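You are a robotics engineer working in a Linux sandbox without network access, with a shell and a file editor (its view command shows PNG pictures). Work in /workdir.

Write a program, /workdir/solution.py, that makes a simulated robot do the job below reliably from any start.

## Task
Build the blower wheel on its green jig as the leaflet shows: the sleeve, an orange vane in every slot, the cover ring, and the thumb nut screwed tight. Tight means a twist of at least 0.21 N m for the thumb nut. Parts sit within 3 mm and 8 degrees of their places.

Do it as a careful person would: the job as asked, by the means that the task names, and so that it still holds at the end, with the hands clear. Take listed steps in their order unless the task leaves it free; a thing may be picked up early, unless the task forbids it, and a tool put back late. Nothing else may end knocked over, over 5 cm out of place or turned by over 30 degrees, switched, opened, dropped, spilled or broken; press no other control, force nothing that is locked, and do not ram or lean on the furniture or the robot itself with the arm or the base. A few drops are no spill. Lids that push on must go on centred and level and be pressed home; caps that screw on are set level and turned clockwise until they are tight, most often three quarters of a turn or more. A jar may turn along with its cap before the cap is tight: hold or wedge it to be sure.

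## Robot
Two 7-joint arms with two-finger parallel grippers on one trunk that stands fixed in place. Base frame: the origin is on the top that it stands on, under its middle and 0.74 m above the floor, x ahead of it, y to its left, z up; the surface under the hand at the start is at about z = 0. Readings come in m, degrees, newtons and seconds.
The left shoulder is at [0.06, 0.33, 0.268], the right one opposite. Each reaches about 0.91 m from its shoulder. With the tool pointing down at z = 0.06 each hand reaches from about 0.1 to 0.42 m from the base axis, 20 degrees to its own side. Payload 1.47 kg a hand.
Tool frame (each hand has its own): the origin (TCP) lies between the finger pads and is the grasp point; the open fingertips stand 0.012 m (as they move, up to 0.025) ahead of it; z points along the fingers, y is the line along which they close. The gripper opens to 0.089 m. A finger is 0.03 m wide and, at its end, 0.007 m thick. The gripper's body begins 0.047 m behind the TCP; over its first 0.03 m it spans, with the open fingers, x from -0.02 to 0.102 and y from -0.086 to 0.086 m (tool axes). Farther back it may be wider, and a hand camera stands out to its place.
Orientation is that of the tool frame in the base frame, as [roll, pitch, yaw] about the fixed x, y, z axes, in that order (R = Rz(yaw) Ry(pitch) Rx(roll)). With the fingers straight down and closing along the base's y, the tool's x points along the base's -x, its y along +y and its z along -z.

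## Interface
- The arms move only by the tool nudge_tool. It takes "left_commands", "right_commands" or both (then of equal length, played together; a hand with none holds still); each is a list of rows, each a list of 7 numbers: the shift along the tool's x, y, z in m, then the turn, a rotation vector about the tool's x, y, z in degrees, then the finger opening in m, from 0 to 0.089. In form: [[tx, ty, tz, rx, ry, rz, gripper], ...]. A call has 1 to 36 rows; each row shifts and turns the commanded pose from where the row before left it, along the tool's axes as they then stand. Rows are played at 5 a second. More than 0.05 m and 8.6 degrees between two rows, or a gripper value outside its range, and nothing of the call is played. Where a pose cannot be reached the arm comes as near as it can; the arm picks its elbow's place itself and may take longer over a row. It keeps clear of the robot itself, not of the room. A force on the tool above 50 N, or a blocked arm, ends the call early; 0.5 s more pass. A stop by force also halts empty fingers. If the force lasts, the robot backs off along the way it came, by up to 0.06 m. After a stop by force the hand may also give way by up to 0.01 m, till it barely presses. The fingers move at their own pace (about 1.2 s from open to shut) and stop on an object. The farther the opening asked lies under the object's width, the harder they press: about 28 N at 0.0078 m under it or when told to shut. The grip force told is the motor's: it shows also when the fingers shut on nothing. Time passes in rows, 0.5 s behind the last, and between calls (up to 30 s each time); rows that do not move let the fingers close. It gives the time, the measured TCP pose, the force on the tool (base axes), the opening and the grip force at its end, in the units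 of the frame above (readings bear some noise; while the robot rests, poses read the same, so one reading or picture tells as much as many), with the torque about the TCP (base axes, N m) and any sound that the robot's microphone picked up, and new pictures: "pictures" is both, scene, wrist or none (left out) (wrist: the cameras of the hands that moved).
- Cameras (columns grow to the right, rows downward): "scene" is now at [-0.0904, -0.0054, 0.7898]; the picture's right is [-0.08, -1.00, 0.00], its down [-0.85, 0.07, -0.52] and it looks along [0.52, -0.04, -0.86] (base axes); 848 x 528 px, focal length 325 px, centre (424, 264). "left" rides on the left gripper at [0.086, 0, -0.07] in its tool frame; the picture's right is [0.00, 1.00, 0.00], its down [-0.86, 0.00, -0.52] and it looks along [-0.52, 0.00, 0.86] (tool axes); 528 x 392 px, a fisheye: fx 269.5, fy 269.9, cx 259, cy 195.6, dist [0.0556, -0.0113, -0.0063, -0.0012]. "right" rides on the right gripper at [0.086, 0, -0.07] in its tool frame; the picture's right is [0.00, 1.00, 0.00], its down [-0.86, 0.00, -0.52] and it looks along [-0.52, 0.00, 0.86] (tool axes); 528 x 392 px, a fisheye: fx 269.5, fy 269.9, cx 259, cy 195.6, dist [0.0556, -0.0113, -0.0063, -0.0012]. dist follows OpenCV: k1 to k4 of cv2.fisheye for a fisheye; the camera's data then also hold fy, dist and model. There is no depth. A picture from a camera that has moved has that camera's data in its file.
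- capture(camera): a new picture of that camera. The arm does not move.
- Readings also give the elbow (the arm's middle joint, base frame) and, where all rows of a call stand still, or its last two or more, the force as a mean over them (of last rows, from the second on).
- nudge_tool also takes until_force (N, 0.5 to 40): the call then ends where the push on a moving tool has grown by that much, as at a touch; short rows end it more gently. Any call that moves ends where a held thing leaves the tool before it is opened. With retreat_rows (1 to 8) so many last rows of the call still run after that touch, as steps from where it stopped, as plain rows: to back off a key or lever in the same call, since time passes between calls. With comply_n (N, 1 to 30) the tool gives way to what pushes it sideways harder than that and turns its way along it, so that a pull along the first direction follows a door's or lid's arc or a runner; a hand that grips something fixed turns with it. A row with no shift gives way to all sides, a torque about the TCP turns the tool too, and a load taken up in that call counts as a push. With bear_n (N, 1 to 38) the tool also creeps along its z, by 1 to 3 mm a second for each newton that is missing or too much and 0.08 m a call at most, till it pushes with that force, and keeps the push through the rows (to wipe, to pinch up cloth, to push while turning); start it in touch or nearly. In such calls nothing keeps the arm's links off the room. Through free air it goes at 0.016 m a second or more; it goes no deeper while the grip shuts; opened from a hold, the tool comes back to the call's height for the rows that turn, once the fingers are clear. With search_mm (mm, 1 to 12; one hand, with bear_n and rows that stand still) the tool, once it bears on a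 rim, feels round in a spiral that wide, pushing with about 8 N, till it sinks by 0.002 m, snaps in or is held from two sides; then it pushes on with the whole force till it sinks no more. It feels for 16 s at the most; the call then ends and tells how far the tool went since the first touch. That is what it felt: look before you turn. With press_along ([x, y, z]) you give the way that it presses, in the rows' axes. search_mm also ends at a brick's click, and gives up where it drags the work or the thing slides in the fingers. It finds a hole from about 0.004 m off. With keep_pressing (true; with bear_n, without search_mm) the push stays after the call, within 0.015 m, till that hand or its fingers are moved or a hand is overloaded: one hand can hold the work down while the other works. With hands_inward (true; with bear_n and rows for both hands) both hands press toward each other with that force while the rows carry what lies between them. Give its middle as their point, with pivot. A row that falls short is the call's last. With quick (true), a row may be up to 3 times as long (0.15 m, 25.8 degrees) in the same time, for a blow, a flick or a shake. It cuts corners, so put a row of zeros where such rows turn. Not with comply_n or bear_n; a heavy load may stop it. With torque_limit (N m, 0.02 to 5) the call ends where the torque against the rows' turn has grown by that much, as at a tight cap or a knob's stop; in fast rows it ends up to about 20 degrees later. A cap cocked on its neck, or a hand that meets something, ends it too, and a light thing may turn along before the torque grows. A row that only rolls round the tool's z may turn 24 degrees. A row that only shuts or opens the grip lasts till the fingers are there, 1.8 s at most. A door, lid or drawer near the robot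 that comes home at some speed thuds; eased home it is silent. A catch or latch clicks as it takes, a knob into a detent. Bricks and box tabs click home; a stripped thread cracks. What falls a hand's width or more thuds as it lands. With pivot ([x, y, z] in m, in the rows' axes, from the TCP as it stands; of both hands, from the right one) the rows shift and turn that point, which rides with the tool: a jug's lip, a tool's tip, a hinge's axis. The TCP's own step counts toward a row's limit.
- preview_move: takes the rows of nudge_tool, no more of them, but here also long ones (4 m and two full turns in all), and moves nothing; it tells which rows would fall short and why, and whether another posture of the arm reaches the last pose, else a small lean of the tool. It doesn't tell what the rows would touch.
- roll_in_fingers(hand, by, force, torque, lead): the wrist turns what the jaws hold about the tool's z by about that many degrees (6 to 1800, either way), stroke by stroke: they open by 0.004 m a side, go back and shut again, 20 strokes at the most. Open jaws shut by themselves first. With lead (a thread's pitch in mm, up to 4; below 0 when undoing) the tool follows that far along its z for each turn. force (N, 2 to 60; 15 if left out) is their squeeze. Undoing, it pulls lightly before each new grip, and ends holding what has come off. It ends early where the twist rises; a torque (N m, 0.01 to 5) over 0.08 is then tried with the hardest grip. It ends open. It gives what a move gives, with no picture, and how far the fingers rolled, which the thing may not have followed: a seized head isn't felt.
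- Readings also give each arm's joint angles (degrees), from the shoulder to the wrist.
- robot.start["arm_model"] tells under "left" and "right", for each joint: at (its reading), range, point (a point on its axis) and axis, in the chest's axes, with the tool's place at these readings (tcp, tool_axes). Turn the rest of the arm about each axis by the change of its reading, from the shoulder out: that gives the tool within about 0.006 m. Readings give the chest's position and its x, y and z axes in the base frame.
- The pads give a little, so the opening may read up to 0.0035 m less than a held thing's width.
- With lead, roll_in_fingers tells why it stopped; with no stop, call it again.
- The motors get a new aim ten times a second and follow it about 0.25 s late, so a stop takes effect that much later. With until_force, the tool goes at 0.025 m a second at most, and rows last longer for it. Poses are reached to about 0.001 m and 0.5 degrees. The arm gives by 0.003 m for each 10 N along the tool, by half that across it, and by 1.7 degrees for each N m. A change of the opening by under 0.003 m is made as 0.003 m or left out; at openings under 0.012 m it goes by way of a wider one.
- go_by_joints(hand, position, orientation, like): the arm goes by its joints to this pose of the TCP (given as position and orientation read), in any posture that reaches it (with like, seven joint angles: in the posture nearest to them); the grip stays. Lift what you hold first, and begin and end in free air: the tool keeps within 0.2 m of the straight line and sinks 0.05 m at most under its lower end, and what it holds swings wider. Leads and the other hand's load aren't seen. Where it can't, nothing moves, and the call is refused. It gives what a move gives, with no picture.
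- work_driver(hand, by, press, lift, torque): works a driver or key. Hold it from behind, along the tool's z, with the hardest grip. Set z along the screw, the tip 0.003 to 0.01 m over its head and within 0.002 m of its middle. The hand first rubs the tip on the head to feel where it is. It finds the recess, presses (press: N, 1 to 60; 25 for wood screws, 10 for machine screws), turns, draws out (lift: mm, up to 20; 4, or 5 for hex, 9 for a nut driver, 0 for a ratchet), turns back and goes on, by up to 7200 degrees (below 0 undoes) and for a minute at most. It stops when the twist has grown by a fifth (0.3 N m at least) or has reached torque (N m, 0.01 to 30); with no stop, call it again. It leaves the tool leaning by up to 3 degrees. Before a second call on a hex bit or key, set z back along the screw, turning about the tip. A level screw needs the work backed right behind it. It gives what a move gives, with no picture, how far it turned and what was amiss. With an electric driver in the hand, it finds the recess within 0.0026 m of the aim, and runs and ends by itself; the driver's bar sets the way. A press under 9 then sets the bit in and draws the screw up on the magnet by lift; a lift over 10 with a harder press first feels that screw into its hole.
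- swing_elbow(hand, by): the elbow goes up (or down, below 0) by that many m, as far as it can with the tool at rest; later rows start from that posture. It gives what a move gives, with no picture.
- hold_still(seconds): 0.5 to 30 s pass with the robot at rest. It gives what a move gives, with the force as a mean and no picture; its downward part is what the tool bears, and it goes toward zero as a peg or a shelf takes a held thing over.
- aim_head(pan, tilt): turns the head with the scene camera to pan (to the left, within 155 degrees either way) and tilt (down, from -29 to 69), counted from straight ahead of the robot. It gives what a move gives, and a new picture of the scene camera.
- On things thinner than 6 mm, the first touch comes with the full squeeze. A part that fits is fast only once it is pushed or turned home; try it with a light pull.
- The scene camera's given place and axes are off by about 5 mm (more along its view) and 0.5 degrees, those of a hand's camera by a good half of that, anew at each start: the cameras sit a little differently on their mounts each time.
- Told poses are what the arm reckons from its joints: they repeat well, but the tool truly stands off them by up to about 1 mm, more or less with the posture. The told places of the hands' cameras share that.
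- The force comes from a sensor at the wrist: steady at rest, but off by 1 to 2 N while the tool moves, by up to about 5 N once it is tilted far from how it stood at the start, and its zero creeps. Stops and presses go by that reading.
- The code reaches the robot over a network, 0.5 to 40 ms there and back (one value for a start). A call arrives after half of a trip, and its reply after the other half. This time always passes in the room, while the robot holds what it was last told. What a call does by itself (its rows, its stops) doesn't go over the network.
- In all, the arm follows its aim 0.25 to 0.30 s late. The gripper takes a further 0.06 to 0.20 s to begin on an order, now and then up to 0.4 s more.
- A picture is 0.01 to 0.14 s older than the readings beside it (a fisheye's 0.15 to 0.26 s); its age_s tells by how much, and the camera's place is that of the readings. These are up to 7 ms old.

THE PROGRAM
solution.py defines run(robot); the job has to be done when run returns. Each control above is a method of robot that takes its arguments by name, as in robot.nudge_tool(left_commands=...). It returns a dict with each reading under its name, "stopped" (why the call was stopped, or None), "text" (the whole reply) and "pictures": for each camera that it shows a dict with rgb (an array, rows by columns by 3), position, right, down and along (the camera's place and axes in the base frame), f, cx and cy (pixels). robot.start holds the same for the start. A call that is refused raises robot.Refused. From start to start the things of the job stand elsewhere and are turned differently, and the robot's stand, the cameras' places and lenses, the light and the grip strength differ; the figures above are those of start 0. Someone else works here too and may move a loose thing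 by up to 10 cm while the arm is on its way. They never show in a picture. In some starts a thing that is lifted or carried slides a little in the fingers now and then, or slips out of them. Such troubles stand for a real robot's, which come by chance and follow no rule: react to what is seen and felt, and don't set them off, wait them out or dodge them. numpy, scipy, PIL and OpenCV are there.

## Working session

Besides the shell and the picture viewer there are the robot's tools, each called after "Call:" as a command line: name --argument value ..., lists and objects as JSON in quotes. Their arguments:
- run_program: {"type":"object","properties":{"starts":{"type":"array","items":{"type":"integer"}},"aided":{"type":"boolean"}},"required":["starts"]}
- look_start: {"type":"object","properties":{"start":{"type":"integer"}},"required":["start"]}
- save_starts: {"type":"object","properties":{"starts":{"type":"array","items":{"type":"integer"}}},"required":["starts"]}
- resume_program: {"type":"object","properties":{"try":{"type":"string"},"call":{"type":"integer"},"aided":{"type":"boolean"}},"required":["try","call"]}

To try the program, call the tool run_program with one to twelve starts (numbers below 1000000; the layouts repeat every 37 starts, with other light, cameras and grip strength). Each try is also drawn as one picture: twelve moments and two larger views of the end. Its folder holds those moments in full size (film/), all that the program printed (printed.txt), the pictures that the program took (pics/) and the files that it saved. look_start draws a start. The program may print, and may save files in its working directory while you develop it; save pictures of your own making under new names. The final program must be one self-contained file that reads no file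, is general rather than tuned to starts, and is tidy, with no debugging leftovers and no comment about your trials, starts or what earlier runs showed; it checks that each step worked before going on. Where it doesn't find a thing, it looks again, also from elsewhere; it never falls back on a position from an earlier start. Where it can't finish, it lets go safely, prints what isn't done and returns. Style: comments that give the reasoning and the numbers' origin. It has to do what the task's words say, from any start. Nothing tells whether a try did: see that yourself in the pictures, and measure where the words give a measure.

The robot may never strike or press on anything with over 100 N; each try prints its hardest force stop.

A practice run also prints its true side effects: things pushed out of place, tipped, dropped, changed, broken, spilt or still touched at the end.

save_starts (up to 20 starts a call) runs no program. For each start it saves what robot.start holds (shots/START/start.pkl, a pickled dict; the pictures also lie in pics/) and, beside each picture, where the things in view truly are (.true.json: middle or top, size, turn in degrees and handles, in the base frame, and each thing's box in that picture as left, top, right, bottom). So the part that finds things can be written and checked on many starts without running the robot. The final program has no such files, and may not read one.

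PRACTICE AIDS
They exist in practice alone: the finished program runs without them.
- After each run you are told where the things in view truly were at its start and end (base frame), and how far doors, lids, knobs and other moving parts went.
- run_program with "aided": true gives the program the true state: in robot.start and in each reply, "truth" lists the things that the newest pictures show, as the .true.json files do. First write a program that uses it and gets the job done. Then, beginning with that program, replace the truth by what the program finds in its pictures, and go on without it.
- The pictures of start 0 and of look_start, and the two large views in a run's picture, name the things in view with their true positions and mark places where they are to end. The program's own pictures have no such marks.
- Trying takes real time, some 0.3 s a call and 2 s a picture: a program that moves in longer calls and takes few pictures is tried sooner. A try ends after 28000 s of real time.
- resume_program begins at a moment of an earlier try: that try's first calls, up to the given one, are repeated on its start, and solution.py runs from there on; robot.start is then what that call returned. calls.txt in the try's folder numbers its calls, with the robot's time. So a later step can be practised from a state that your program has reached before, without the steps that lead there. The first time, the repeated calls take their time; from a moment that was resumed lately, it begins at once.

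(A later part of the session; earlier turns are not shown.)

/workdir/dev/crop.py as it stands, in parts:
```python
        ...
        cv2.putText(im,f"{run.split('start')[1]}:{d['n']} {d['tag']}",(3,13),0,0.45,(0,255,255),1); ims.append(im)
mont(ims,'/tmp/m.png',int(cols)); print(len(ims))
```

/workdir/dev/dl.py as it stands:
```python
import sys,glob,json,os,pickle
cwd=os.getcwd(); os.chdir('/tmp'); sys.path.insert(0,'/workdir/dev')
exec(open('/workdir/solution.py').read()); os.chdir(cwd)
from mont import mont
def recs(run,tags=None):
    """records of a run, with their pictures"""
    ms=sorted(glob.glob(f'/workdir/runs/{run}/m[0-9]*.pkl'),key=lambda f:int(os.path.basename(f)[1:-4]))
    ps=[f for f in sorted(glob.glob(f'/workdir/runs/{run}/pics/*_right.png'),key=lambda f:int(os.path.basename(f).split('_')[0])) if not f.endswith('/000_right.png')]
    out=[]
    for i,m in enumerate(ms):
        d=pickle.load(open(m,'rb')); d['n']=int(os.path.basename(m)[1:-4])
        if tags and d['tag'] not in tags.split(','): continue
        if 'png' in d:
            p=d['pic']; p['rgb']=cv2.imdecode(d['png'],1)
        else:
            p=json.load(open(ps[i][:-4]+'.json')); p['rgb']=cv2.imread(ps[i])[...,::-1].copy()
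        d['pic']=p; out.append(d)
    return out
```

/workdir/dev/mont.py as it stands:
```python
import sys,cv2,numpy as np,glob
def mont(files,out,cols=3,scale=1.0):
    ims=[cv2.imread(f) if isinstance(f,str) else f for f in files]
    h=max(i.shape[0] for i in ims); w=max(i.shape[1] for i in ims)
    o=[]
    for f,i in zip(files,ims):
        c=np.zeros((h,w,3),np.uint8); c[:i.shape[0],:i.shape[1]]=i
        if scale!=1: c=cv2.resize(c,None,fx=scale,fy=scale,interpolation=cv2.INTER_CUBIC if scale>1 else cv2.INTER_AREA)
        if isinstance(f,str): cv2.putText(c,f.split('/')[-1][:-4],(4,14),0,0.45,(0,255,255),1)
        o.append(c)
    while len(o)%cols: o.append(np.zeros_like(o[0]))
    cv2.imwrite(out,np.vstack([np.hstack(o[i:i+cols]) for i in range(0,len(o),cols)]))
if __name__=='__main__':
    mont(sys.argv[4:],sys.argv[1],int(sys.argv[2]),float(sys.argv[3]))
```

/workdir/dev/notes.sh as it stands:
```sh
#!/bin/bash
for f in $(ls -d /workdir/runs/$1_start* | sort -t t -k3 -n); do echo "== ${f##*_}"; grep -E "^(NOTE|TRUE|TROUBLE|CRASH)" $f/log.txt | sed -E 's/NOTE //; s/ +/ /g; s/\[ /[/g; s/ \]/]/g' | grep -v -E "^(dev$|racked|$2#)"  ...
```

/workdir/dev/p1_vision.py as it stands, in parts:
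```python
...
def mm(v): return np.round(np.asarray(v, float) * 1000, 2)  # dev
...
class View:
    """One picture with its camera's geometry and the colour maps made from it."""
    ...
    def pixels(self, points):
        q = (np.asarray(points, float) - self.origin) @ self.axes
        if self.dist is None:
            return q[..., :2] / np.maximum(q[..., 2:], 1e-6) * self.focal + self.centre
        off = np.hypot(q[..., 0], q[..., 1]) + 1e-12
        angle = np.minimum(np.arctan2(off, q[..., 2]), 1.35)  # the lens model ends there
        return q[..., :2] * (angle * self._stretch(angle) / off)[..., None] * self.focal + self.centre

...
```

Call:
run_program --starts '[27,28,33,34,35,36,0,2,3,4,5,6]' --aided true

```text
start 27: the program ran to its end; ended at 775 s after 418 calls; force stops 0; side effects: none; picture: runs/036_start27/film.png
truly, at the start (base frame, m): orange vane middle [0.234, -0.313, 0.027], turned 0.0 degrees; orange vane middle [0.234, -0.351, 0.027], turned 0.0 degrees; orange vane middle [0.234, -0.389, 0.027], turned 0.0 degrees; orange vane middle [0.234, -0.427, 0.027], turned 0.0 degrees; orange vane middle [0.29, -0.313, 0.027], turned 0.0 degrees; orange vane middle [0.29, -0.351, 0.027], turned 0.0 degrees; orange vane middle [0.29, -0.389, 0.027], turned 0.0 degrees; orange vane middle [0.29, -0.427, 0.027], turned 0.0 degrees; orange vane middle [0.346, -0.313, 0.027], turned 0.0 degrees; orange vane middle [0.346, -0.351, 0.027], turned 0.0 degrees; orange vane middle [0.346, -0.389, 0.027], turned 0.0 degrees; orange vane middle [0.346, -0.427, 0.027], turned 0.0 degrees; spacer sleeve middle [0.164, -0.279, 0.021], turned -73.0 degrees; cover ring middle [0.342, 0.062, 0.009], turned -77.0 degrees; thumb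 nut middle [0.413, -0.442, 0.007], turned 122.0 degrees; leaflet middle [0.573, -0.175, 0.133], turned -89.0 degrees
truly, at the end (base frame, m): orange vane middle [0.454, -0.251, 0.013], turned 10.0 degrees; orange vane middle [0.304, -0.125, 0.046], turned 95.0 degrees; orange vane middle [0.225, -0.146, 0.046], turned 5.0 degrees; orange vane middle [0.275, -0.233, 0.046], turned -55.0 degrees; orange vane middle [0.304, -0.225, 0.046], turned -25.0 degrees; orange vane middle [0.325, -0.204, 0.046], turned 5.0 degrees; orange vane middle [0.333, -0.175, 0.046], turned 35.0 degrees; orange vane middle [0.325, -0.146, 0.046], turned 65.0 degrees; orange vane middle [0.275, -0.117, 0.046], turned 124.0 degrees; orange vane middle [0.246, -0.125, 0.046], turned -25.0 degrees; orange vane middle [0.217, -0.175, 0.046], turned 35.0 degrees; orange vane middle [0.224, -0.204, 0.046], turned 65.0 degrees; spacer sleeve middle [0.275, -0.174, 0.046], turned -52.0 degrees; cover ring middle [0.342, 0.062, 0.009], turned -77.0 degrees; thumb nut middle [0.413, -0.442, 0.007], turned 122.0 degrees; large seal middle [0.195, 0.2, 0.008], turned -90.0 degrees
Trouble: dev.
Trouble: it slipped out of the fingers.
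Trouble: a fallen vane cannot be found or reached.
Trouble: a move was cut short (the arm fell short).
Trouble: a fallen vane cannot be found or reached.
Trouble: a move was cut short (the arm fell short).
Trouble: a move was cut short (the arm fell short).
Trouble: a move was cut short (the arm fell short).
Trouble: a move was cut short (the arm fell short).
Given up because a move was cut short (the arm fell short). Not done: setting the vanes, setting the cover ring, turning its spokes as shown, screwing the thumb nut tight.

start 28: the program ran to its end; ended at 252 s after 140 calls; force stops 0; side effects: none; picture: runs/036_start28/film.png
truly, at the start (base frame, m): orange vane middle [0.184, -0.313, 0.027], turned 0.0 degrees; orange vane middle [0.184, -0.351, 0.027], turned 0.0 degrees; orange vane middle [0.184, -0.389, 0.027], turned 0.0 degrees; orange vane middle [0.184, -0.427, 0.027], turned 0.0 degrees; orange vane middle [0.24, -0.313, 0.027], turned 0.0 degrees; orange vane middle [0.24, -0.351, 0.027], turned 0.0 degrees; orange vane middle [0.24, -0.389, 0.027], turned 0.0 degrees; orange vane middle [0.24, -0.427, 0.027], turned 0.0 degrees; orange vane middle [0.296, -0.313, 0.027], turned 0.0 degrees; orange vane middle [0.296, -0.351, 0.027], turned 0.0 degrees; orange vane middle [0.296, -0.389, 0.027], turned 0.0 degrees; orange vane middle [0.296, -0.427, 0.027], turned 0.0 degrees; spacer sleeve middle [0.121, -0.011, 0.021], turned -94.0 degrees; cover ring middle [0.296, 0.039, 0.009], turned 155.0 degrees; thumb nut middle [0.296, -0.483, 0.007], turned -56.0 degrees; leaflet middle [0.522, -0.197, 0.133], turned -92.0 degrees
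truly, at the end (base frame, m): orange vane middle [0.184, -0.313, 0.027], turned 0.0 degrees; orange vane middle [0.184, -0.351, 0.027], turned 0.0 degrees; orange vane middle [0.184, -0.389, 0.027], turned 0.0 degrees; orange vane middle [0.184, -0.427, 0.027], turned 0.0 degrees; orange vane middle [0.24, -0.313, 0.027], turned 0.0 degrees; orange vane middle [0.24, -0.351, 0.027], turned 0.0 degrees; orange vane middle [0.24, -0.389, 0.027], turned 0.0 degrees; orange vane middle [0.24, -0.427, 0.027], turned 0.0 degrees; orange vane middle [0.296, -0.313, 0.027], turned 0.0 degrees; orange vane middle [0.296, -0.351, 0.027], turned 0.0 degrees; orange vane middle [0.296, -0.389, 0.027], turned 0.0 degrees; orange vane middle [0.296, -0.427, 0.027], turned 0.0 degrees; spacer sleeve middle [0.069, -0.02, 0.008], turned -102.0 degrees; cover ring middle [0.296, 0.039, 0.009], turned 155.0 degrees; thumb nut middle [0.296, -0.483, 0.007], turned -56.0 degrees; wheel disc middle [0.225, -0.175, 0.053], turned -90.0 degrees
Trouble: dev.
Trouble: a move was cut short (the arm fell short).
Trouble: a move was cut short (the arm fell short).
Trouble: a move was cut short (the arm fell short).
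Trouble: a move was cut short (the arm fell short).
Trouble: a move was cut short (the arm fell short).
Trouble: a move was cut short (the arm fell short).
Trouble: a move was cut short (the arm fell short).
Given up because a move was cut short (the arm fell short). Not done: setting the sleeve, keeping the nut in reach, setting the vanes, setting the cover ring, turning its spokes as shown, screwing the thumb nut tight.

start 33: the program ran to its end; ended at 1060 s after 459 calls; force stops 0; side effects: none; picture: runs/036_start33/film.png
truly, at the start (base frame, m): orange vane middle [0.234, -0.313, 0.027], turned 0.0 degrees; orange vane middle [0.234, -0.351, 0.027], turned 0.0 degrees; orange vane middle [0.234, -0.389, 0.027], turned 0.0 degrees; orange vane middle [0.234, -0.427, 0.027], turned 0.0 degrees; orange vane middle [0.29, -0.313, 0.027], turned 0.0 degrees; orange vane middle [0.29, -0.351, 0.027], turned 0.0 degrees; orange vane middle [0.29, -0.389, 0.027], turned 0.0 degrees; orange vane middle [0.29, -0.427, 0.027], turned 0.0 degrees; orange vane middle [0.346, -0.313, 0.027], turned 0.0 degrees; orange vane middle [0.346, -0.351, 0.027], turned 0.0 degrees; orange vane middle [0.346, -0.389, 0.027], turned 0.0 degrees; orange vane middle [0.346, -0.427, 0.027], turned 0.0 degrees; spacer sleeve middle [0.41, -0.125, 0.021], turned -94.0 degrees; cover ring middle [0.351, 0.038, 0.009], turned 104.0 degrees; thumb nut middle [0.405, -0.187, 0.007], turned 35.0 degrees; leaflet middle [0.579, -0.163, 0.133], turned -90.0 degrees
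truly, at the end (base frame, m): orange vane middle [0.275, -0.117, 0.046], turned 125.0 degrees; orange vane middle [0.246, -0.124, 0.046], turned -25.0 degrees; orange vane middle [0.275, -0.233, 0.046], turned -55.0 degrees; orange vane middle [0.304, -0.225, 0.046], turned -25.0 degrees; orange vane middle [0.325, -0.204, 0.046], turned 5.0 degrees; orange vane middle [0.333, -0.175, 0.046], turned 35.0 degrees; orange vane middle [0.325, -0.146, 0.046], turned 65.0 degrees; orange vane middle [0.304, -0.125, 0.046], turned 95.0 degrees; orange vane middle [0.225, -0.146, 0.046], turned 5.0 degrees; orange vane middle [0.217, -0.175, 0.046], turned 35.0 degrees; orange vane middle [0.225, -0.203, 0.046], turned 65.0 degrees; orange vane middle [0.246, -0.225, 0.046], turned 95.0 degrees; spacer sleeve middle [0.275, -0.175, 0.046], turned 13.0 degrees; cover ring middle [0.274, -0.175, 0.075], turned 151.0 degrees; thumb nut middle [0.275, -0.175, 0.091], turned 30.0 degrees; wheel disc middle [0.275, -0.175, 0.053], turned -90.0 degrees
Trouble: dev.
Trouble: dev.
Trouble: dev.
Trouble: the cover ring is no longer where it was seen.
The wheel is built and the thumb nut is tight.

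start 34: the program ran to its end; ended at 1043 s after 497 calls; force stops 0; side effects: none; picture: runs/036_start34/film.png
truly, at the start (base frame, m): orange vane middle [0.234, -0.313, 0.027], turned 0.0 degrees; orange vane middle [0.234, -0.351, 0.027], turned 0.0 degrees; orange vane middle [0.234, -0.389, 0.027], turned 0.0 degrees; orange vane middle [0.234, -0.427, 0.027], turned 0.0 degrees; orange vane middle [0.29, -0.313, 0.027], turned 0.0 degrees; orange vane middle [0.29, -0.351, 0.027], turned 0.0 degrees; orange vane middle [0.29, -0.389, 0.027], turned 0.0 degrees; orange vane middle [0.29, -0.427, 0.027], turned 0.0 degrees; orange vane middle [0.346, -0.313, 0.027], turned 0.0 degrees; orange vane middle [0.346, -0.351, 0.027], turned 0.0 degrees; orange vane middle [0.346, -0.389, 0.027], turned 0.0 degrees; orange vane middle [0.346, -0.427, 0.027], turned 0.0 degrees; spacer sleeve middle [0.172, -0.192, 0.021], turned -2.0 degrees; cover ring middle [0.378, 0.005, 0.009], turned 170.0 degrees; thumb nut middle [0.429, -0.125, 0.007], turned 69.0 degrees; leaflet middle [0.581, -0.169, 0.133], turned -90.0 degrees
truly, at the end (base frame, m): orange vane middle [0.276, -0.117, 0.046], turned 124.0 degrees; orange vane middle [0.247, -0.124, 0.046], turned -26.0 degrees; orange vane middle [0.274, -0.233, 0.046], turned -57.0 degrees; orange vane middle [0.303, -0.226, 0.046], turned -26.0 degrees; orange vane middle [0.325, -0.205, 0.046], turned 4.0 degrees; orange vane middle [0.326, -0.181, 0.044], turned 34.0 degrees; orange vane middle [0.302, -0.164, 0.026], turned -171.0 degrees; orange vane middle [0.306, -0.125, 0.046], turned 94.0 degrees; orange vane middle [0.226, -0.145, 0.046], turned 4.0 degrees; orange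 vane middle [0.217, -0.174, 0.046], turned 33.0 degrees; orange vane middle [0.224, -0.203, 0.046], turned 64.0 degrees; orange vane middle [0.245, -0.224, 0.046], turned 94.0 degrees; spacer sleeve middle [0.275, -0.175, 0.046], turned -122.0 degrees; cover ring middle [0.309, 0.011, 0.009], turned -171.0 degrees; thumb nut middle [0.429, -0.125, 0.007], turned 69.0 degrees; wheel disc middle [0.275, -0.175, 0.053], turned -91.0 degrees
Trouble: dev.
Trouble: dev.
Trouble: dev.
Trouble: a fallen vane cannot be found or reached.
Trouble: a fallen vane cannot be found or reached.
Trouble: a fallen vane cannot be found or reached.
Trouble: a fallen vane cannot be found or reached.
Trouble: a fallen vane cannot be found or reached.
Trouble: a fallen vane cannot be found or reached.
Given up because a fallen vane cannot be found or reached. Not done: setting the cover ring, turning its spokes as shown, screwing the thumb nut tight.

start 35: the program ran to its end; ended at 525 s after 227 calls; force stops 0; side effects: none; picture: runs/036_start35/film.png
truly, at the start (base frame, m): orange vane middle [0.234, -0.313, 0.027], turned 0.0 degrees; orange vane middle [0.234, -0.351, 0.027], turned 0.0 degrees; orange vane middle [0.234, -0.389, 0.027], turned 0.0 degrees; orange vane middle [0.234, -0.427, 0.027], turned 0.0 degrees; orange vane middle [0.29, -0.313, 0.027], turned 0.0 degrees; orange vane middle [0.29, -0.351, 0.027], turned 0.0 degrees; orange vane middle [0.29, -0.389, 0.027], turned 0.0 degrees; orange vane middle [0.29, -0.427, 0.027], turned 0.0 degrees; orange vane middle [0.346, -0.313, 0.027], turned 0.0 degrees; orange vane middle [0.346, -0.351, 0.027], turned 0.0 degrees; orange vane middle [0.346, -0.389, 0.027], turned 0.0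 degrees; orange vane middle [0.346, -0.427, 0.027], turned 0.0 degrees; spacer sleeve middle [0.429, -0.265, 0.021], turned 7.0 degrees; cover ring middle [0.32, 0.013, 0.009], turned 93.0 degrees; thumb nut middle [0.138, -0.129, 0.007], turned 131.0 degrees; leaflet middle [0.563, -0.199, 0.133], turned -90.0 degrees
truly, at the end (base frame, m): orange vane middle [0.234, -0.313, 0.027], turned 0.0 degrees; orange vane middle [0.234, -0.351, 0.027], turned 0.0 degrees; orange vane middle [0.234, -0.389, 0.027], turned 0.0 degrees; orange vane middle [0.234, -0.427, 0.027], turned 0.0 degrees; orange vane middle [0.29, -0.313, 0.027], turned 0.0 degrees; orange vane middle [0.29, -0.351, 0.027], turned 0.0 degrees; orange vane middle [0.29, -0.389, 0.027], turned 0.0 degrees; orange vane middle [0.29, -0.427, 0.027], turned 0.0 degrees; orange vane middle [0.346, -0.313, 0.027], turned 0.0 degrees; orange vane middle [0.346, -0.351, 0.027], turned 0.0 degrees; orange vane middle [0.346, -0.389, 0.027], turned 0.0 degrees; orange vane middle [0.346, -0.427, 0.027], turned 0.0 degrees; spacer sleeve middle [0.443, -0.053, 0.008], turned -158.0 degrees; cover ring middle [0.32, 0.013, 0.009], turned 93.0 degrees; thumb nut middle [0.138, -0.129, 0.007], turned 131.0 degrees; leaflet middle [0.563, -0.199, 0.133], turned -90.0 degrees
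Trouble: dev.
Trouble: a move was cut short (the arm fell short).
Trouble: a move was cut short (the arm fell short).
Trouble: the sleeve cannot be found or reached.
Trouble: a move was cut short (the arm fell short).
Trouble: a move was cut short (the arm fell short).
Trouble: the sleeve cannot be found or reached.
Trouble: it slipped out of the fingers.
Given up because it slipped out of the fingers. Not done: setting the sleeve, keeping the nut in reach, setting the vanes, setting the cover ring, turning its spokes as shown, screwing the thumb nut tight.

start 36: the program ran to its end; ended at 1609 s after 626 calls; force stops 0; side effects: none; picture: runs/036_start36/film.png
truly, at the start (base frame, m): orange vane middle [0.234, -0.313, 0.027], turned 0.0 degrees; orange vane middle [0.234, -0.351, 0.027], turned 0.0 degrees; orange vane middle [0.234, -0.389, 0.027], turned 0.0 degrees; orange vane middle [0.234, -0.427, 0.027], turned 0.0 degrees; orange vane middle [0.29, -0.313, 0.027], turned 0.0 degrees; orange vane middle [0.29, -0.351, 0.027], turned 0.0 degrees; orange vane middle [0.29, -0.389, 0.027], turned 0.0 degrees; orange vane middle [0.29, -0.427, 0.027], turned 0.0 degrees; orange vane middle [0.346, -0.313, 0.027], turned 0.0 degrees; orange vane middle [0.346, -0.351, 0.027], turned 0.0 degrees; orange vane middle [0.346, -0.389, 0.027], turned 0.0 degrees; orange vane middle [0.346, -0.427, 0.027], turned 0.0 degrees; spacer sleeve middle [0.398, -0.276, 0.021], turned -174.0 degrees; cover ring middle [0.239, 0.026, 0.009], turned 178.0 degrees; thumb nut middle [0.421, -0.482, 0.007], turned 178.0 degrees; leaflet middle [0.576, -0.16, 0.133], turned -90.0 degrees
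truly, at the end (base frame, m): orange vane middle [0.275, -0.117, 0.046], turned 124.0 degrees; orange vane middle [0.246, -0.125, 0.046], turned -25.0 degrees; orange vane middle [0.274, -0.233, 0.046], turned -55.0 degrees; orange vane middle [0.304, -0.225, 0.046], turned -26.0 degrees; orange vane middle [0.325, -0.205, 0.046], turned 5.0 degrees; orange vane middle [0.333, -0.176, 0.046], turned 35.0 degrees; orange vane middle [0.325, -0.147, 0.046], turned 65.0 degrees; orange vane middle [0.304, -0.125, 0.046], turned 95.0 degrees; orange vane middle [0.225, -0.146, 0.046], turned 4.0 degrees; orange vane middle [0.217, -0.175, 0.046], turned -145.0 degrees; orange vane middle [0.225, -0.204, 0.046], turned 64.0 degrees; orange vane middle [0.246, -0.226, 0.046], turned -85.0 degrees; spacer sleeve middle [0.275, -0.175, 0.046], turned 103.0 degrees; cover ring middle [0.275, -0.175, 0.075], turned 150.0 degrees; thumb nut middle [0.275, -0.175, 0.091], turned -127.0 degrees; wheel disc middle [0.275, -0.175, 0.053], turned -90.0 degrees
Trouble: dev.
Trouble: it slipped out of the fingers.
Trouble: it slipped out of the fingers.
Trouble: it slipped out of the fingers.
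Trouble: it slipped out of the fingers.
Trouble: dev.
Trouble: dev.
The wheel is built and the thumb nut is tight.

start 0: the program ran to its end; ended at 1038 s after 428 calls; force stops 0; side effects: none; picture: runs/036_start0/film.png
truly, at the start (base frame, m): orange vane middle [0.184, -0.263, 0.027], turned 0.0 degrees; orange vane middle [0.184, -0.301, 0.027], turned 0.0 degrees; orange vane middle [0.184, -0.339, 0.027], turned 0.0 degrees; orange vane middle [0.184, -0.377, 0.027], turned 0.0 degrees; orange vane middle [0.24, -0.263, 0.027], turned 0.0 degrees; orange vane middle [0.24, -0.301, 0.027], turned 0.0 degrees; orange vane middle [0.24, -0.339, 0.027], turned 0.0 degrees; orange vane middle [0.24, -0.377, 0.027], turned 0.0 degrees; orange vane middle [0.296, -0.263, 0.027], turned 0.0 degrees; orange vane middle [0.296, -0.301, 0.027], turned 0.0 degrees; orange vane middle [0.296, -0.339, 0.027], turned 0.0 degrees; orange vane middle [0.296, -0.377, 0.027], turned 0.0 degrees; spacer sleeve middle [0.109, -0.231, 0.021], turned 108.0 degrees; cover ring middle [0.198, 0.066, 0.009], turned 4.0 degrees; thumb nut middle [0.345, -0.336, 0.007], turned -97.0 degrees; leaflet middle [0.504, -0.168, 0.133], turned -95.0 degrees
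truly, at the end (base frame, m): orange vane middle [0.194, -0.174, 0.046], turned 93.0 degrees; orange vane middle [0.167, -0.123, 0.046], turned 34.0 degrees; orange vane middle [0.175, -0.094, 0.046], turned 3.0 degrees; orange vane middle [0.174, -0.152, 0.046], turned 63.0 degrees; orange vane middle [0.274, -0.155, 0.046], turned 4.0 degrees; orange vane middle [0.223, -0.183, 0.046], turned 123.0 degrees; orange vane middle [0.198, -0.074, 0.046], turned -27.0 degrees; orange vane middle [0.253, -0.177, 0.046], turned -27.0 degrees; orange vane middle [0.227, -0.067, 0.046], turned 123.0 degrees; orange vane middle [0.276, -0.097, 0.046], turned 63.0 degrees; orange vane middle [0.283, -0.127, 0.046], turned 33.0 degrees; orange vane middle [0.255, -0.076, 0.046], turned 93.0 degrees; spacer sleeve middle [0.225, -0.125, 0.046], turned -153.0 degrees; cover ring middle [0.225, -0.125, 0.075], turned 29.0 degrees; thumb nut middle [0.225, -0.125, 0.091], turned 91.0 degrees; wheel disc middle [0.225, -0.125, 0.053], turned -92.0 degrees
Trouble: dev.
Trouble: dev.
Trouble: dev.
The wheel is built and the thumb nut is tight.

start 2: the program ran to its end; ended at 1190 s after 535 calls; force stops 0; side effects: none; picture: runs/036_start2/film.png
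truly, at the start (base frame, m): orange vane middle [0.234, -0.313, 0.027], turned 0.0 degrees; orange vane middle [0.234, -0.351, 0.027], turned 0.0 degrees; orange vane middle [0.234, -0.389, 0.027], turned 0.0 degrees; orange vane middle [0.234, -0.427, 0.027], turned 0.0 degrees; orange vane middle [0.29, -0.313, 0.027], turned 0.0 degrees; orange vane middle [0.29, -0.351, 0.027], turned 0.0 degrees; orange vane middle [0.29, -0.389, 0.027], turned 0.0 degrees; orange vane middle [0.29, -0.427, 0.027], turned 0.0 degrees; orange vane middle [0.346, -0.313, 0.027], turned 0.0 degrees; orange vane middle [0.346, -0.351, 0.027], turned 0.0 degrees; orange vane middle [0.346, -0.389, 0.027], turned 0.0 degrees; orange vane middle [0.346, -0.427, 0.027], turned 0.0 degrees; spacer sleeve middle [0.436, -0.167, 0.021], turned -161.0 degrees; cover ring middle [0.222, 0.014, 0.009], turned 101.0 degrees; thumb nut middle [0.36, 0.068, 0.007], turned -3.0 degrees; leaflet middle [0.57, -0.141, 0.133], turned -88.0 degrees
truly, at the end (base frame, m): orange vane middle [0.217, -0.172, 0.046], turned 33.0 degrees; orange vane middle [0.223, -0.201, 0.046], turned 62.0 degrees; orange vane middle [0.243, -0.224, 0.046], turned 92.0 degrees; orange vane middle [0.226, -0.144, 0.046], turned 2.0 degrees; orange vane middle [0.272, -0.233, 0.046], turned -58.0 degrees; orange vane middle [0.333, -0.178, 0.046], turned 32.0 degrees; orange vane middle [0.302, -0.227, 0.046], turned -28.0 degrees; orange vane middle [0.324, -0.206, 0.046], turned 2.0 degrees; orange vane middle [0.327, -0.149, 0.046], turned 62.0 degrees; orange vane middle [0.306, -0.126, 0.046], turned 92.0 degrees; orange vane middle [0.278, -0.117, 0.046], turned 122.0 degrees; orange vane middle [0.249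, -0.123, 0.046], turned -28.0 degrees; spacer sleeve middle [0.275, -0.175, 0.046], turned 83.0 degrees; cover ring middle [0.275, -0.174, 0.075], turned 27.0 degrees; thumb nut middle [0.275, -0.175, 0.091], turned -39.0 degrees; wheel disc middle [0.275, -0.175, 0.053], turned -93.0 degrees
Trouble: dev.
Trouble: a move was cut short (the arm fell short).
Trouble: a move was cut short (the arm fell short).
Trouble: dev.
Trouble: dev.
The wheel is built and the thumb nut is tight.

start 3: the program ran to its end; ended at 689 s after 297 calls; force stops 0; side effects: none; picture: runs/036_start3/film.png
truly, at the start (base frame, m): orange vane middle [0.184, -0.313, 0.027], turned 0.0 degrees; orange vane middle [0.184, -0.351, 0.027], turned 0.0 degrees; orange vane middle [0.184, -0.389, 0.027], turned 0.0 degrees; orange vane middle [0.184, -0.427, 0.027], turned 0.0 degrees; orange vane middle [0.24, -0.313, 0.027], turned 0.0 degrees; orange vane middle [0.24, -0.351, 0.027], turned 0.0 degrees; orange vane middle [0.24, -0.389, 0.027], turned 0.0 degrees; orange vane middle [0.24, -0.427, 0.027], turned 0.0 degrees; orange vane middle [0.296, -0.313, 0.027], turned 0.0 degrees; orange vane middle [0.296, -0.351, 0.027], turned 0.0 degrees; orange vane middle [0.296, -0.389, 0.027], turned 0.0 degrees; orange vane middle [0.296, -0.427, 0.027], turned 0.0 degrees; spacer sleeve middle [0.094, -0.161, 0.021], turned -38.0 degrees; cover ring middle [0.193, 0.019, 0.009], turned -67.0 degrees; thumb nut middle [0.363, -0.023, 0.007], turned 166.0 degrees; leaflet middle [0.511, -0.074, 0.133], turned -85.0 degrees
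truly, at the end (base frame, m): orange vane middle [0.167, -0.174, 0.046], turned 34.0 degrees; orange vane middle [0.174, -0.203, 0.046], turned 63.0 degrees; orange vane middle [0.195, -0.225, 0.046], turned 94.0 degrees; orange vane middle [0.176, -0.145, 0.046], turned 3.0 degrees; orange vane middle [0.224, -0.233, 0.046], turned -56.0 degrees; orange vane middle [0.253, -0.226, 0.046], turned -27.0 degrees; orange vane middle [0.275, -0.205, 0.046], turned 4.0 degrees; orange vane middle [0.283, -0.177, 0.046], turned 34.0 degrees; orange vane middle [0.276, -0.147, 0.046], turned 64.0 degrees; orange vane middle [0.255, -0.125, 0.046], turned 94.0 degrees; orange vane middle [0.226, -0.117, 0.046], turned 124.0 degrees; orange vane middle [0.197, -0.124, 0.046], turned -26.0 degrees; spacer sleeve middle [0.225, -0.176, 0.046], turned -70.0 degrees; cover ring middle [0.225, -0.176, 0.075], turned -92.0 degrees; thumb nut middle [0.225, -0.175, 0.091], turned 31.0 degrees; wheel disc middle [0.225, -0.175, 0.053], turned -91.0 degrees
Trouble: dev.
Trouble: dev.
The wheel is built and the thumb nut is tight.

start 4: the program ran to its end; ended at 427 s after 187 calls; force stops 0; side effects: ph bar3 tipped; ph bar3 was pushed out of place; picture: runs/036_start4/film.png
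truly, at the start (base frame, m): orange vane middle [0.234, -0.313, 0.027], turned 0.0 degrees; orange vane middle [0.234, -0.351, 0.027], turned 0.0 degrees; orange vane middle [0.234, -0.389, 0.027], turned 0.0 degrees; orange vane middle [0.234, -0.427, 0.027], turned 0.0 degrees; orange vane middle [0.29, -0.313, 0.027], turned 0.0 degrees; orange vane middle [0.29, -0.351, 0.027], turned 0.0 degrees; orange vane middle [0.29, -0.389, 0.027], turned 0.0 degrees; orange vane middle [0.29, -0.427, 0.027], turned 0.0 degrees; orange vane middle [0.346, -0.313, 0.027], turned 0.0 degrees; orange vane middle [0.346, -0.351, 0.027], turned 0.0 degrees; orange vane middle [0.346, -0.389, 0.027], turned 0.0 degrees; orange vane middle [0.346, -0.427, 0.027], turned 0.0 degrees; spacer sleeve middle [0.125, -0.127, 0.021], turned -48.0 degrees; cover ring middle [0.26, 0.029, 0.009], turned -79.0 degrees; thumb nut middle [0.486, -0.347, 0.007], turned 107.0 degrees; leaflet middle [0.505, -0.074, 0.133], turned -85.0 degrees
truly, at the end (base frame, m): orange vane middle [0.234, -0.313, 0.027], turned 0.0 degrees; orange vane middle [0.234, -0.351, 0.027], turned 0.0 degrees; orange vane middle [0.234, -0.389, 0.027], turned 0.0 degrees; orange vane middle [0.234, -0.427, 0.027], turned 0.0 degrees; orange vane middle [0.29, -0.313, 0.027], turned 0.0 degrees; orange vane middle [0.29, -0.351, 0.027], turned 0.0 degrees; orange vane middle [0.29, -0.389, 0.027], turned 0.0 degrees; orange vane middle [0.29, -0.427, 0.027], turned 0.0 degrees; orange vane middle [0.346, -0.313, 0.027], turned 0.0 degrees; orange vane middle [0.346, -0.351, 0.027], turned 0.0 degrees; orange vane middle [0.346, -0.389, 0.027], turned 0.0 degrees; orange vane middle [0.346, -0.427, 0.027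], turned 0.0 degrees; spacer sleeve middle [0.254, -0.168, 0.033], turned -67.0 degrees; cover ring middle [0.26, 0.029, 0.009], turned -79.0 degrees; thumb nut middle [0.486, -0.347, 0.007], turned 107.0 degrees; large seal middle [0.195, 0.2, 0.008], turned -90.0 degrees
Trouble: dev.
Trouble: a move was cut short (the arm fell short).
Trouble: a move was cut short (the arm fell short).
Trouble: the left fingers shut on nothing.
Trouble: a move was cut short (the arm fell short).
Trouble: a move was cut short (the arm fell short).
Trouble: a move was cut short (the arm fell short).
Trouble: a move was cut short (the arm fell short).
Given up because a move was cut short (the arm fell short). Not done: setting the sleeve, keeping the nut in reach, setting the vanes, setting the cover ring, turning its spokes as shown, screwing the thumb nut tight.

start 5: the program ran to its end; ended at 129 s after 71 calls; force stops 0; side effects: none; picture: runs/036_start5/film.png
truly, at the start (base frame, m): orange vane middle [0.184, -0.263, 0.027], turned 0.0 degrees; orange vane middle [0.184, -0.301, 0.027], turned 0.0 degrees; orange vane middle [0.184, -0.339, 0.027], turned 0.0 degrees; orange vane middle [0.184, -0.377, 0.027], turned 0.0 degrees; orange vane middle [0.24, -0.263, 0.027], turned 0.0 degrees; orange vane middle [0.24, -0.301, 0.027], turned 0.0 degrees; orange vane middle [0.24, -0.339, 0.027], turned 0.0 degrees; orange vane middle [0.24, -0.377, 0.027], turned 0.0 degrees; orange vane middle [0.296, -0.263, 0.027], turned 0.0 degrees; orange vane middle [0.296, -0.301, 0.027], turned 0.0 degrees; orange vane middle [0.296, -0.339, 0.027], turned 0.0 degrees; orange vane middle [0.296, -0.377, 0.027], turned 0.0 degrees; spacer sleeve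 middle [0.064, -0.196, 0.021], turned 136.0 degrees; cover ring middle [0.29, 0.072, 0.009], turned -81.0 degrees; thumb nut middle [0.354, -0.123, 0.007], turned -58.0 degrees; leaflet middle [0.519, -0.125, 0.133], turned -90.0 degrees
truly, at the end (base frame, m): orange vane middle [0.184, -0.263, 0.027], turned 0.0 degrees; orange vane middle [0.184, -0.301, 0.027], turned 0.0 degrees; orange vane middle [0.184, -0.339, 0.027], turned 0.0 degrees; orange vane middle [0.184, -0.377, 0.027], turned 0.0 degrees; orange vane middle [0.24, -0.263, 0.027], turned 0.0 degrees; orange vane middle [0.24, -0.301, 0.027], turned 0.0 degrees; orange vane middle [0.24, -0.339, 0.027], turned 0.0 degrees; orange vane middle [0.24, -0.377, 0.027], turned 0.0 degrees; orange vane middle [0.296, -0.263, 0.027], turned 0.0 degrees; orange vane middle [0.296, -0.301, 0.027], turned 0.0 degrees; orange vane middle [0.296, -0.339, 0.027], turned 0.0 degrees; orange vane middle [0.296, -0.377, 0.027], turned 0.0 degrees; spacer sleeve middle [0.057, -0.218, 0.008], turned 158.0 degrees; cover ring middle [0.29, 0.072, 0.009], turned -81.0 degrees; thumb nut middle [0.354, -0.123, 0.007], turned -58.0 degrees; small seal middle [0.145, 0.192, 0.008], turned -90.0 degrees
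Trouble: dev.
Trouble: a move was cut short (the arm fell short).
Trouble: a move was cut short (the arm fell short).
Trouble: a move was cut short (the arm fell short).
Trouble: a move was cut short (the arm fell short).
Trouble: a move was cut short (the arm fell short).
Trouble: a move was cut short (the arm fell short).
Trouble: a move was cut short (the arm fell short).
Given up because a move was cut short (the arm fell short). Not done: setting the sleeve, keeping the nut in reach, setting the vanes, setting the cover ring, turning its spokes as shown, screwing the thumb nut tight.

start 6: the program ran to its end; ended at 1096 s after 464 calls; force stops 0; side effects: none; picture: runs/036_start6/film.png
truly, at the start (base frame, m): orange vane middle [0.234, -0.363, 0.027], turned 0.0 degrees; orange vane middle [0.234, -0.401, 0.027], turned 0.0 degrees; orange vane middle [0.234, -0.439, 0.027], turned 0.0 degrees; orange vane middle [0.234, -0.477, 0.027], turned 0.0 degrees; orange vane middle [0.29, -0.363, 0.027], turned 0.0 degrees; orange vane middle [0.29, -0.401, 0.027], turned 0.0 degrees; orange vane middle [0.29, -0.439, 0.027], turned 0.0 degrees; orange vane middle [0.29, -0.477, 0.027], turned 0.0 degrees; orange vane middle [0.346, -0.363, 0.027], turned 0.0 degrees; orange vane middle [0.346, -0.401, 0.027], turned 0.0 degrees; orange vane middle [0.346, -0.439, 0.027], turned 0.0 degrees; orange vane middle [0.346, -0.477, 0.027], turned 0.0 degrees; spacer sleeve middle [0.199, -0.116, 0.021], turned -164.0 degrees; cover ring middle [0.317, -0.033, 0.009], turned 8.0 degrees; thumb nut middle [0.413, -0.407, 0.007], turned -93.0 degrees; leaflet middle [0.557, -0.143, 0.133], turned -84.0 degrees
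truly, at the end (base frame, m): orange vane middle [0.274, -0.167, 0.046], turned 125.0 degrees; orange vane middle [0.276, -0.283, 0.046], turned -54.0 degrees; orange vane middle [0.304, -0.275, 0.046], turned -24.0 degrees; orange vane middle [0.325, -0.195, 0.046], turned 65.0 degrees; orange vane middle [0.325, -0.253, 0.046], turned 6.0 degrees; orange vane middle [0.333, -0.225, 0.046], turned 36.0 degrees; orange vane middle [0.302, -0.175, 0.046], turned 96.0 degrees; orange vane middle [0.224, -0.197, 0.046], turned 6.0 degrees; orange vane middle [0.246, -0.175, 0.046], turned -24.0 degrees; orange vane middle [0.217, -0.226, 0.046], turned 36.0 degrees; orange vane middle [0.225, -0.255, 0.046], turned 66.0 degrees; orange vane middle [0.247, -0.276, 0.046], turned 95.0 degrees; spacer sleeve middle [0.275, -0.225, 0.046], turned 80.0 degrees; cover ring middle [0.275, -0.225, 0.075], turned 27.0 degrees; thumb nut middle [0.275, -0.225, 0.091], turned -63.0 degrees; wheel disc middle [0.275, -0.225, 0.053], turned -89.0 degrees
Trouble: dev.
Trouble: the cover ring is no longer where it was seen.
Trouble: dev.
Trouble: dev.
The wheel is built and the thumb nut is tight.
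```

```bash
cd /workdir; for s in 27 28 35 2 4 5; do echo "== $s"; grep -B3 -m1 "TROUBLE a move" runs/036_start$s/log.txt | sed -E 's/ +/ /g; s/F=.*op=/op=/' | cut -c1-200; n=$(grep -B1 -m1 "TROUBLE a move" runs/036_start$s/log.txt | head -1 | awk '{print $1}'); grep -E "^ *$n[ :.]" runs/036_start$s/calls.txt | cut -c1-300; done
```

```text
== 27
 290 t=502 p=[204.8 183.8 165.1] y=-41 l=0 e=[-0.1 -0.1 0.1] op=0.0887 q7=-127.1 
 291 t=505 p=[204.8 183.6 164.8] y=-41 l=0 e=[-0.2 -0.4 -0.2] op=0.0887 q7=-175.1 
 292 t=508 p=[ 158.3 -161.2 164.2] y=-125 l=0 e=[-131.7 208.8 -0.8] op=0.0887 q7=-143.0 
TROUBLE a move was cut short (the arm fell short)
292 508.5 s nudge_tool
== 28
TRUE [([69.0, -20.0, 8.0], -102.0, 90)]
NOTE sleeve [ 75.96 -20.29 -3.82] 169 [0.42 0.17 0.17 0.26] 0.5
 43 t=88 p=[ 95.7 -208.3 165.1] y=-60 l=0 e=[-211.6 -233.9 0.1] op=0.0887 q7=-111.8 
TROUBLE a move was cut short (the arm fell short)
43 87.6 s nudge_tool
== 35
TRUE [([422.0, -127.0, 8.0], -78.0, 90)]
NOTE sleeve [198.11 196.3 8.04] 76 [ 0.02 0.22 0.42 -0.04] 1.29
 61 t=131 p=[225.5 244.9 165.3] y=205 l=0 e=[170.5 -26.1 0.3] op=0.0889 q7=-88.5 
TROUBLE a move was cut short (the arm fell short)
61 130.9 s nudge_tool
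== 2
TRUE [([275.0, -175.0, 46.0], 86.0, 0)]
NOTE sleeve [262.25 318.28 9.71] 46 [-0.04 0.02 0.16 0.14] 1.5
 67 t=144 p=[182.8 284.4 165. ] y=-25 l=0 e=[124.8 13.4 0. ] op=0.0886 q7=133.6 
TROUBLE a move was cut short (the arm fell short)
67 144.2 s nudge_tool
== 4
TRUE [([254.0, -168.0, 33.0], -67.0, 90)]
NOTE sleeve [251.13 245.65 -3.02] 89 [0.23 0.2 0.5 0.05] 1.5
 61 t=131 p=[242.4 280.1 164.9] y=205 l=0 e=[184.4 9.1 -0.1] op=0.089 q7=-108.7 
TROUBLE a move was cut short (the arm fell short)
61 131.4 s nudge_tool
== 5
TRUE [([57.0, -218.0, 8.0], 158.0, 90)]
NOTE sleeve [337.98 106. 10.21] 117 [0.33 0.24 0.1 0.03] 1.49
 49 t=108 p=[175.1 201.2 164.8] y=205 l=0 e=[120.1 -69.8 -0.2] op=0.0888 q7=-128.9 
TROUBLE a move was cut short (the arm fell short)
49 108.1 s nudge_tool
```

```bash
cd /workdir && for s in 27 35 4 36; do echo "== $s"; grep -E "^(NOTE|TRUE|TROUBLE|CRASH)" runs/036_start$s/log.txt | sed -E 's/NOTE //; s/ +/ /g; s/\[ /[/g; s/ \]/]/g' | grep -v -E "^(top|rolled None|upright|racked)" | cut -c1-130 | head -32; done
```

```text
== 27
dev drop 0 [198.9 -262.7 142.1]
TROUBLE dev
spots [[164.0, -278.0], [337.0, 43.0], [350.0, 47.0], [334.0, 76.0], [253.0, 238.0], [58.0, 271.0]]
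TRUE [([164.0, -278.0, 21.0], -73.0, 0)]
TROUBLE it slipped out of the fingers
spots [[448.0, -251.0], [208.0, 184.0]]
TRUE [([454.0, -251.0, 13.0], 10.0, 90)]
fit [453.5 -247.28 6.62] len [0.99 0.11 0.03] n [-0.1 0.73 0.68] 0.65 0.88 [154, 32, 146]
no pinch
spots [[463.0, -248.0], [205.0, 184.0]]
TRUE [([454.0, -251.0, 13.0], 10.0, 90)]
fit [472.44 -249.03 -3.36] len [0.99 0.12 -0.01] n [0.02 -0.09 1.] 0.23 0.31 [163, 209, 170]
TRUE [([454.0, -251.0, 13.0], 10.0, 90)]
TROUBLE a fallen vane cannot be found or reached
TROUBLE a move was cut short (the arm fell short)
spots [[457.0, -251.0], [211.0, 190.0]]
TRUE [([454.0, -251.0, 13.0], 10.0, 90)]
fit [471.79 -249.44 -3.64] len [-0.99 -0.1 0.03] n [0.05 -0.12 0.99] 0.26 0.31 [154, 161, 145]
TRUE [([454.0, -251.0, 13.0], 10.0, 90)]
TROUBLE a fallen vane cannot be found or reached
TROUBLE a move was cut short (the arm fell short)
spots [[205.0, 187.0], [451.0, -251.0]]
TRUE [([454.0, -251.0, 13.0], 10.0, 90)]
TROUBLE a move was cut short (the arm fell short)
spots [[199.0, 133.0], [208.0, 187.0], [199.0, 244.0], [463.0, -248.0]]
TRUE [([454.0, -251.0, 13.0], 10.0, 90)]
TRUE [([454.0, -251.0, 13.0], 10.0, 90)]
TROUBLE a move was cut short (the arm fell short)
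spots [[208.0, 184.0], [202.0, 130.0], [445.0, -251.0]]
TRUE [([454.0, -251.0, 13.0], 10.0, 90)]
TROUBLE a move was cut short (the arm fell short)
== 35
dev drop 9 [274.4 -174.1 162.9]
TROUBLE dev
spots [[421.0, -128.0], [329.0, 19.0], [322.0, 22.0], [256.0, 235.0], [55.0, 271.0]]
TRUE [([422.0, -127.0, 8.0], -78.0, 90)]
sleeve [475.09 -172.96 10.83] 90 [0.5 -0.03 0.07 0.19] 1.5
TRUE [([422.0, -127.0, 8.0], -78.0, 90)]
sleeve [273.27 -20.57 10.19] 130 [0.19 0.45 0.04 0.02] 1.5
TRUE [([422.0, -127.0, 8.0], -78.0, 90)]
sleeve [269.28 -14.55 11.11] 124 [0.21 0.42 0.07 0.01] 1.5
TRUE [([422.0, -127.0, 8.0], -78.0, 90)]
sleeve [198.11 196.3 8.04] 76 [0.02 0.22 0.42 -0.04] 1.29
TROUBLE a move was cut short (the arm fell short)
spots [[52.0, 271.0], [322.0, 22.0], [330.0, 10.0], [424.0, -125.0], [433.0, -599.0]]
TROUBLE a move was cut short (the arm fell short)
spots [[256.0, 238.0], [292.0, 271.0], [322.0, 19.0], [330.0, 14.0], [424.0, -128.0]]
TRUE [([422.0, -127.0, 8.0], -78.0, 90)]
sleeve [198.94 195.76 8.02] 76 [0.01 0.24 0.44 -0.07] 1.32
TRUE [([422.0, -127.0, 8.0], -78.0, 90)]
sleeve [252.62 313.66 0.25] 86 [0.4 0.2 -0.06 0.5] 1.35
TRUE [([422.0, -127.0, 8.0], -78.0, 90)]
sleeve [261.91 22.41 -4.36] 125 [0.05 0.09 0.43 0.49] 1.5
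TRUE [([422.0, -127.0, 8.0], -78.0, 90)]
sleeve [276.04 -23.62 10.77] 132 [0.18 0.46 0.03 0.02] 1.5
TRUE [([422.0, -127.0, 8.0], -78.0, 90)]
sleeve [474.89 -172.72 11.84] 90 [0.5 -0.03 0.07 0.21] 1.5
TROUBLE the sleeve cannot be found or reached
spots [[421.0, -128.0], [329.0, 19.0], [322.0, 22.0], [256.0, 238.0], [58.0, 271.0]]
TRUE [([422.0, -127.0, 8.0], -78.0, 90)]
sleeve [474.94 -172.9 10.98] 90 [0.5 -0.04 0.06 0.16] 1.5
TRUE [([422.0, -127.0, 8.0], -78.0, 90)]
sleeve [276.8 -24.3 10.98] 133 [0.18 0.46 0.04 0.02] 1.5
TRUE [([422.0, -127.0, 8.0], -78.0, 90)]
== 4
dev drop 9 [276.1 -175.3 163.]
TROUBLE dev
spots [[276.0, 16.0], [259.0, 22.0], [253.0, 238.0], [304.0, 271.0], [58.0, 271.0]]
TRUE [([254.0, -168.0, 33.0], -67.0, 90)]
sleeve [210.67 0.41 10.77] 123 [0.21 0.43 0.11 0.02] 1.46
TRUE [([254.0, -168.0, 33.0], -67.0, 90)]
sleeve [202.45 19.83 13.15] 97 [0.33 0.22 0.05 0.05] 1.5
TRUE [([254.0, -168.0, 33.0], -67.0, 90)]
sleeve [255.43 242.13 9.71] 90 [0.49 0.09 0.15 0.08] 1.44
TRUE [([254.0, -168.0, 33.0], -67.0, 90)]
sleeve [251.13 245.65 -3.02] 89 [0.23 0.2 0.5 0.05] 1.5
TROUBLE a move was cut short (the arm fell short)
spots [[64.0, 271.0], [256.0, 25.0], [274.0, 23.0], [355.0, -602.0], [430.0, -602.0]]
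TROUBLE a move was cut short (the arm fell short)
spots [[256.0, 238.0], [304.0, 271.0], [275.0, 10.0], [358.0, -602.0], [421.0, -608.0]]
TRUE [([254.0, -168.0, 33.0], -67.0, 90)]
sleeve [258.82 246.7 -0.27] 114 [-0. 0.18 0.49 -0.03] 1.46
TRUE [([254.0, -168.0, 33.0], -67.0, 90)]
sleeve [252.81 243.73 11.01] 76 [0.17 0.25 0.21 0.03] 1.5
TRUE [([254.0, -168.0, 33.0], -67.0, 90)]
sleeve [220.39 -12.26 10.49] 135 [0.17 0.43 0.03 0.04] 1.34
TRUE [([254.0, -168.0, 33.0], -67.0, 90)]
sleeve [323.88 -649.84 10.06] 0 [0.49 0.5 0.22 0.32] 1.5
pinch ready ax 0 lean 0 roll 0 op 30.0 short -1.4 rise -1.06
vise 0.008 [1.9 2.1 -1.3]
TROUBLE the left fingers shut on nothing
spots [[310.0, -71.0], [276.0, 16.0], [394.0, 28.0], [250.0, 241.0], [58.0, 271.0]]
TRUE [([254.0, -168.0, 33.0], -67.0, 90)]
sleeve [349.16 -27.83 9.81] 34 [0.19 0.21 0.16 0.14] 1.47
TRUE [([254.0, -168.0, 33.0], -67.0, 90)]
sleeve [231.13 57.01 13.06] 121 [-0.05 0.22 0.16 0.05] 1.4
TRUE [([254.0, -168.0, 33.0], -67.0, 90)]
== 36
dev drop 1 [398.3 -276. 164.7]
TROUBLE dev
spots [[430.0, -287.0], [254.0, 13.0], [250.0, 238.0], [280.0, 271.0], [55.0, 271.0]]
TRUE [([432.0, -284.0, 8.0], 75.0, 90)]
sleeve [432.4 -284.42 9.37] 165 [0.49 0.5 0.5 0.5] 1.5
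pinch ax 2 lean 0 roll 0 op 54.0 short -0.58 rise -0.37
TRUE [([371.0, -61.0, 8.0], 41.0, 90)]
sleeve [371.6 -60.86 8.56] 132 [0.48 0.49 0.48 0.5] 1.4
pinch ready ax 0 lean 0 roll 0 op 30.0 short -0.66 rise 0.0
vise 0.0165 [-1.4 0.5 0.3]
regrip 0.0165 [-0.9 0.3 0.1]
TROUBLE it slipped out of the fingers
spots [[286.0, -317.0]]
TRUE [([285.0, -313.0, 27.0], -180.0, 90)]
fit [285.29 -312.94 28.14] len [1. -0. -0.01] n [-0. -1. -0.02] 0.96 1.0 [162, 103, 164]
pinch ax 1 lean 15 roll 0 op 14.0 short -0.17 rise -1.1
TRUE [([375.0, -54.0, 1.0], 42.0, 90)]
fit [375.24 -54.38 1.] len [0.67 -0.74 0.01] n [-0.03 -0.01 1.] 1.0 0.96 [184, 152, 182]
pinch ready ax 0 lean -15 roll 0 op 38.0 short 0.34 rise 0.0
vise 0.002 [-1.2 0.1 2.]
TROUBLE it slipped out of the fingers
spots [[352.0, -329.0], [208.0, 181.0]]
TRUE [([342.0, -332.0, 7.0], 91.0, 90)]
fit [341.8 -332.28 7.56] len [-1. -0.03 0.01] n [0.01 0.04 1.] 0.93 1.0 [184, 144, 192]
pinch ax 2 lean -24 roll 0 op 54.0 short 0.62 rise 0.0
TRUE [([370.0, -60.0, 1.0], 87.0, 90)]
fit [370.4 -60.23 0.99] len [1. -0.06 0.] n [-0. 0.01 1.] 1.0 0.96 [178, 194, 178]
pinch ready ax 0 lean -15 roll 0 op 38.0 short 0.55 rise 0.0
TROUBLE it slipped out of the fingers
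spots [[352.0, -53.0]]
TRUE [([356.0, -51.0, 1.0], -95.0, 90)]
fit [356.18 -51.99 1.16] len [-1. 0.09 0.] n [0. 0.01 1.] 1.0 0.96 [170, 194, 182]
```

```bash
cd /workdir && grep -n "look round" runs/036_start27/log.txt | head -9 | awk '{print $2}' | tr '\n' ' '; python3 - <<'E'
import sys; sys.path.insert(0,'/workdir/dev')
from dl import *
ds=recs('036_start27','round'); ims=[]
for d in ds[9:15]:
    v=View(d['pic'],d['mount']); u,w=v.pixels(np.array([.454,-.251,.013])).astype(int)
    im=cv2.copyMakeBorder(d['pic']['rgb'][...,::-1],100,100,100,100,0)[w+20:w+180,u+20:u+180]
    im=cv2.resize(im,None,fx=2.5,fy=2.5,interpolation=cv2.INTER_CUBIC); cv2.putText(im,str(d['n']),(3,13),0,0.45,(0,255,255),1); ims.append(im)
    print(d['n'],mm(d['place']),d['leaflet'])
mont(ims,'/tmp/m.png',3)
E
```

```text
38 40 42 153 155 157 159 161 163 171 [ 446.2 -251.2  164.6] (array([ 0.4779, -0.1739,  0.    ]), 0.6754391696538866)
173 [ 445.9 -251.4  165.1] (array([ 0.4779, -0.1739,  0.    ]), 0.6754391696538866)
175 [ 446.4 -250.7  164.7] (array([ 0.4779, -0.1739,  0.    ]), 0.6754391696538866)
279 [ 445.6 -247.7  164.2] (array([ 0.4779, -0.1739,  0.    ]), 0.6754391696538866)
281 [ 446.2 -247.9  164.4] (array([ 0.4779, -0.1739,  0.    ]), 0.6754391696538866)
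283 [ 446.1 -248.1  164.8] (array([ 0.4779, -0.1739,  0.    ]), 0.6754391696538866)
```

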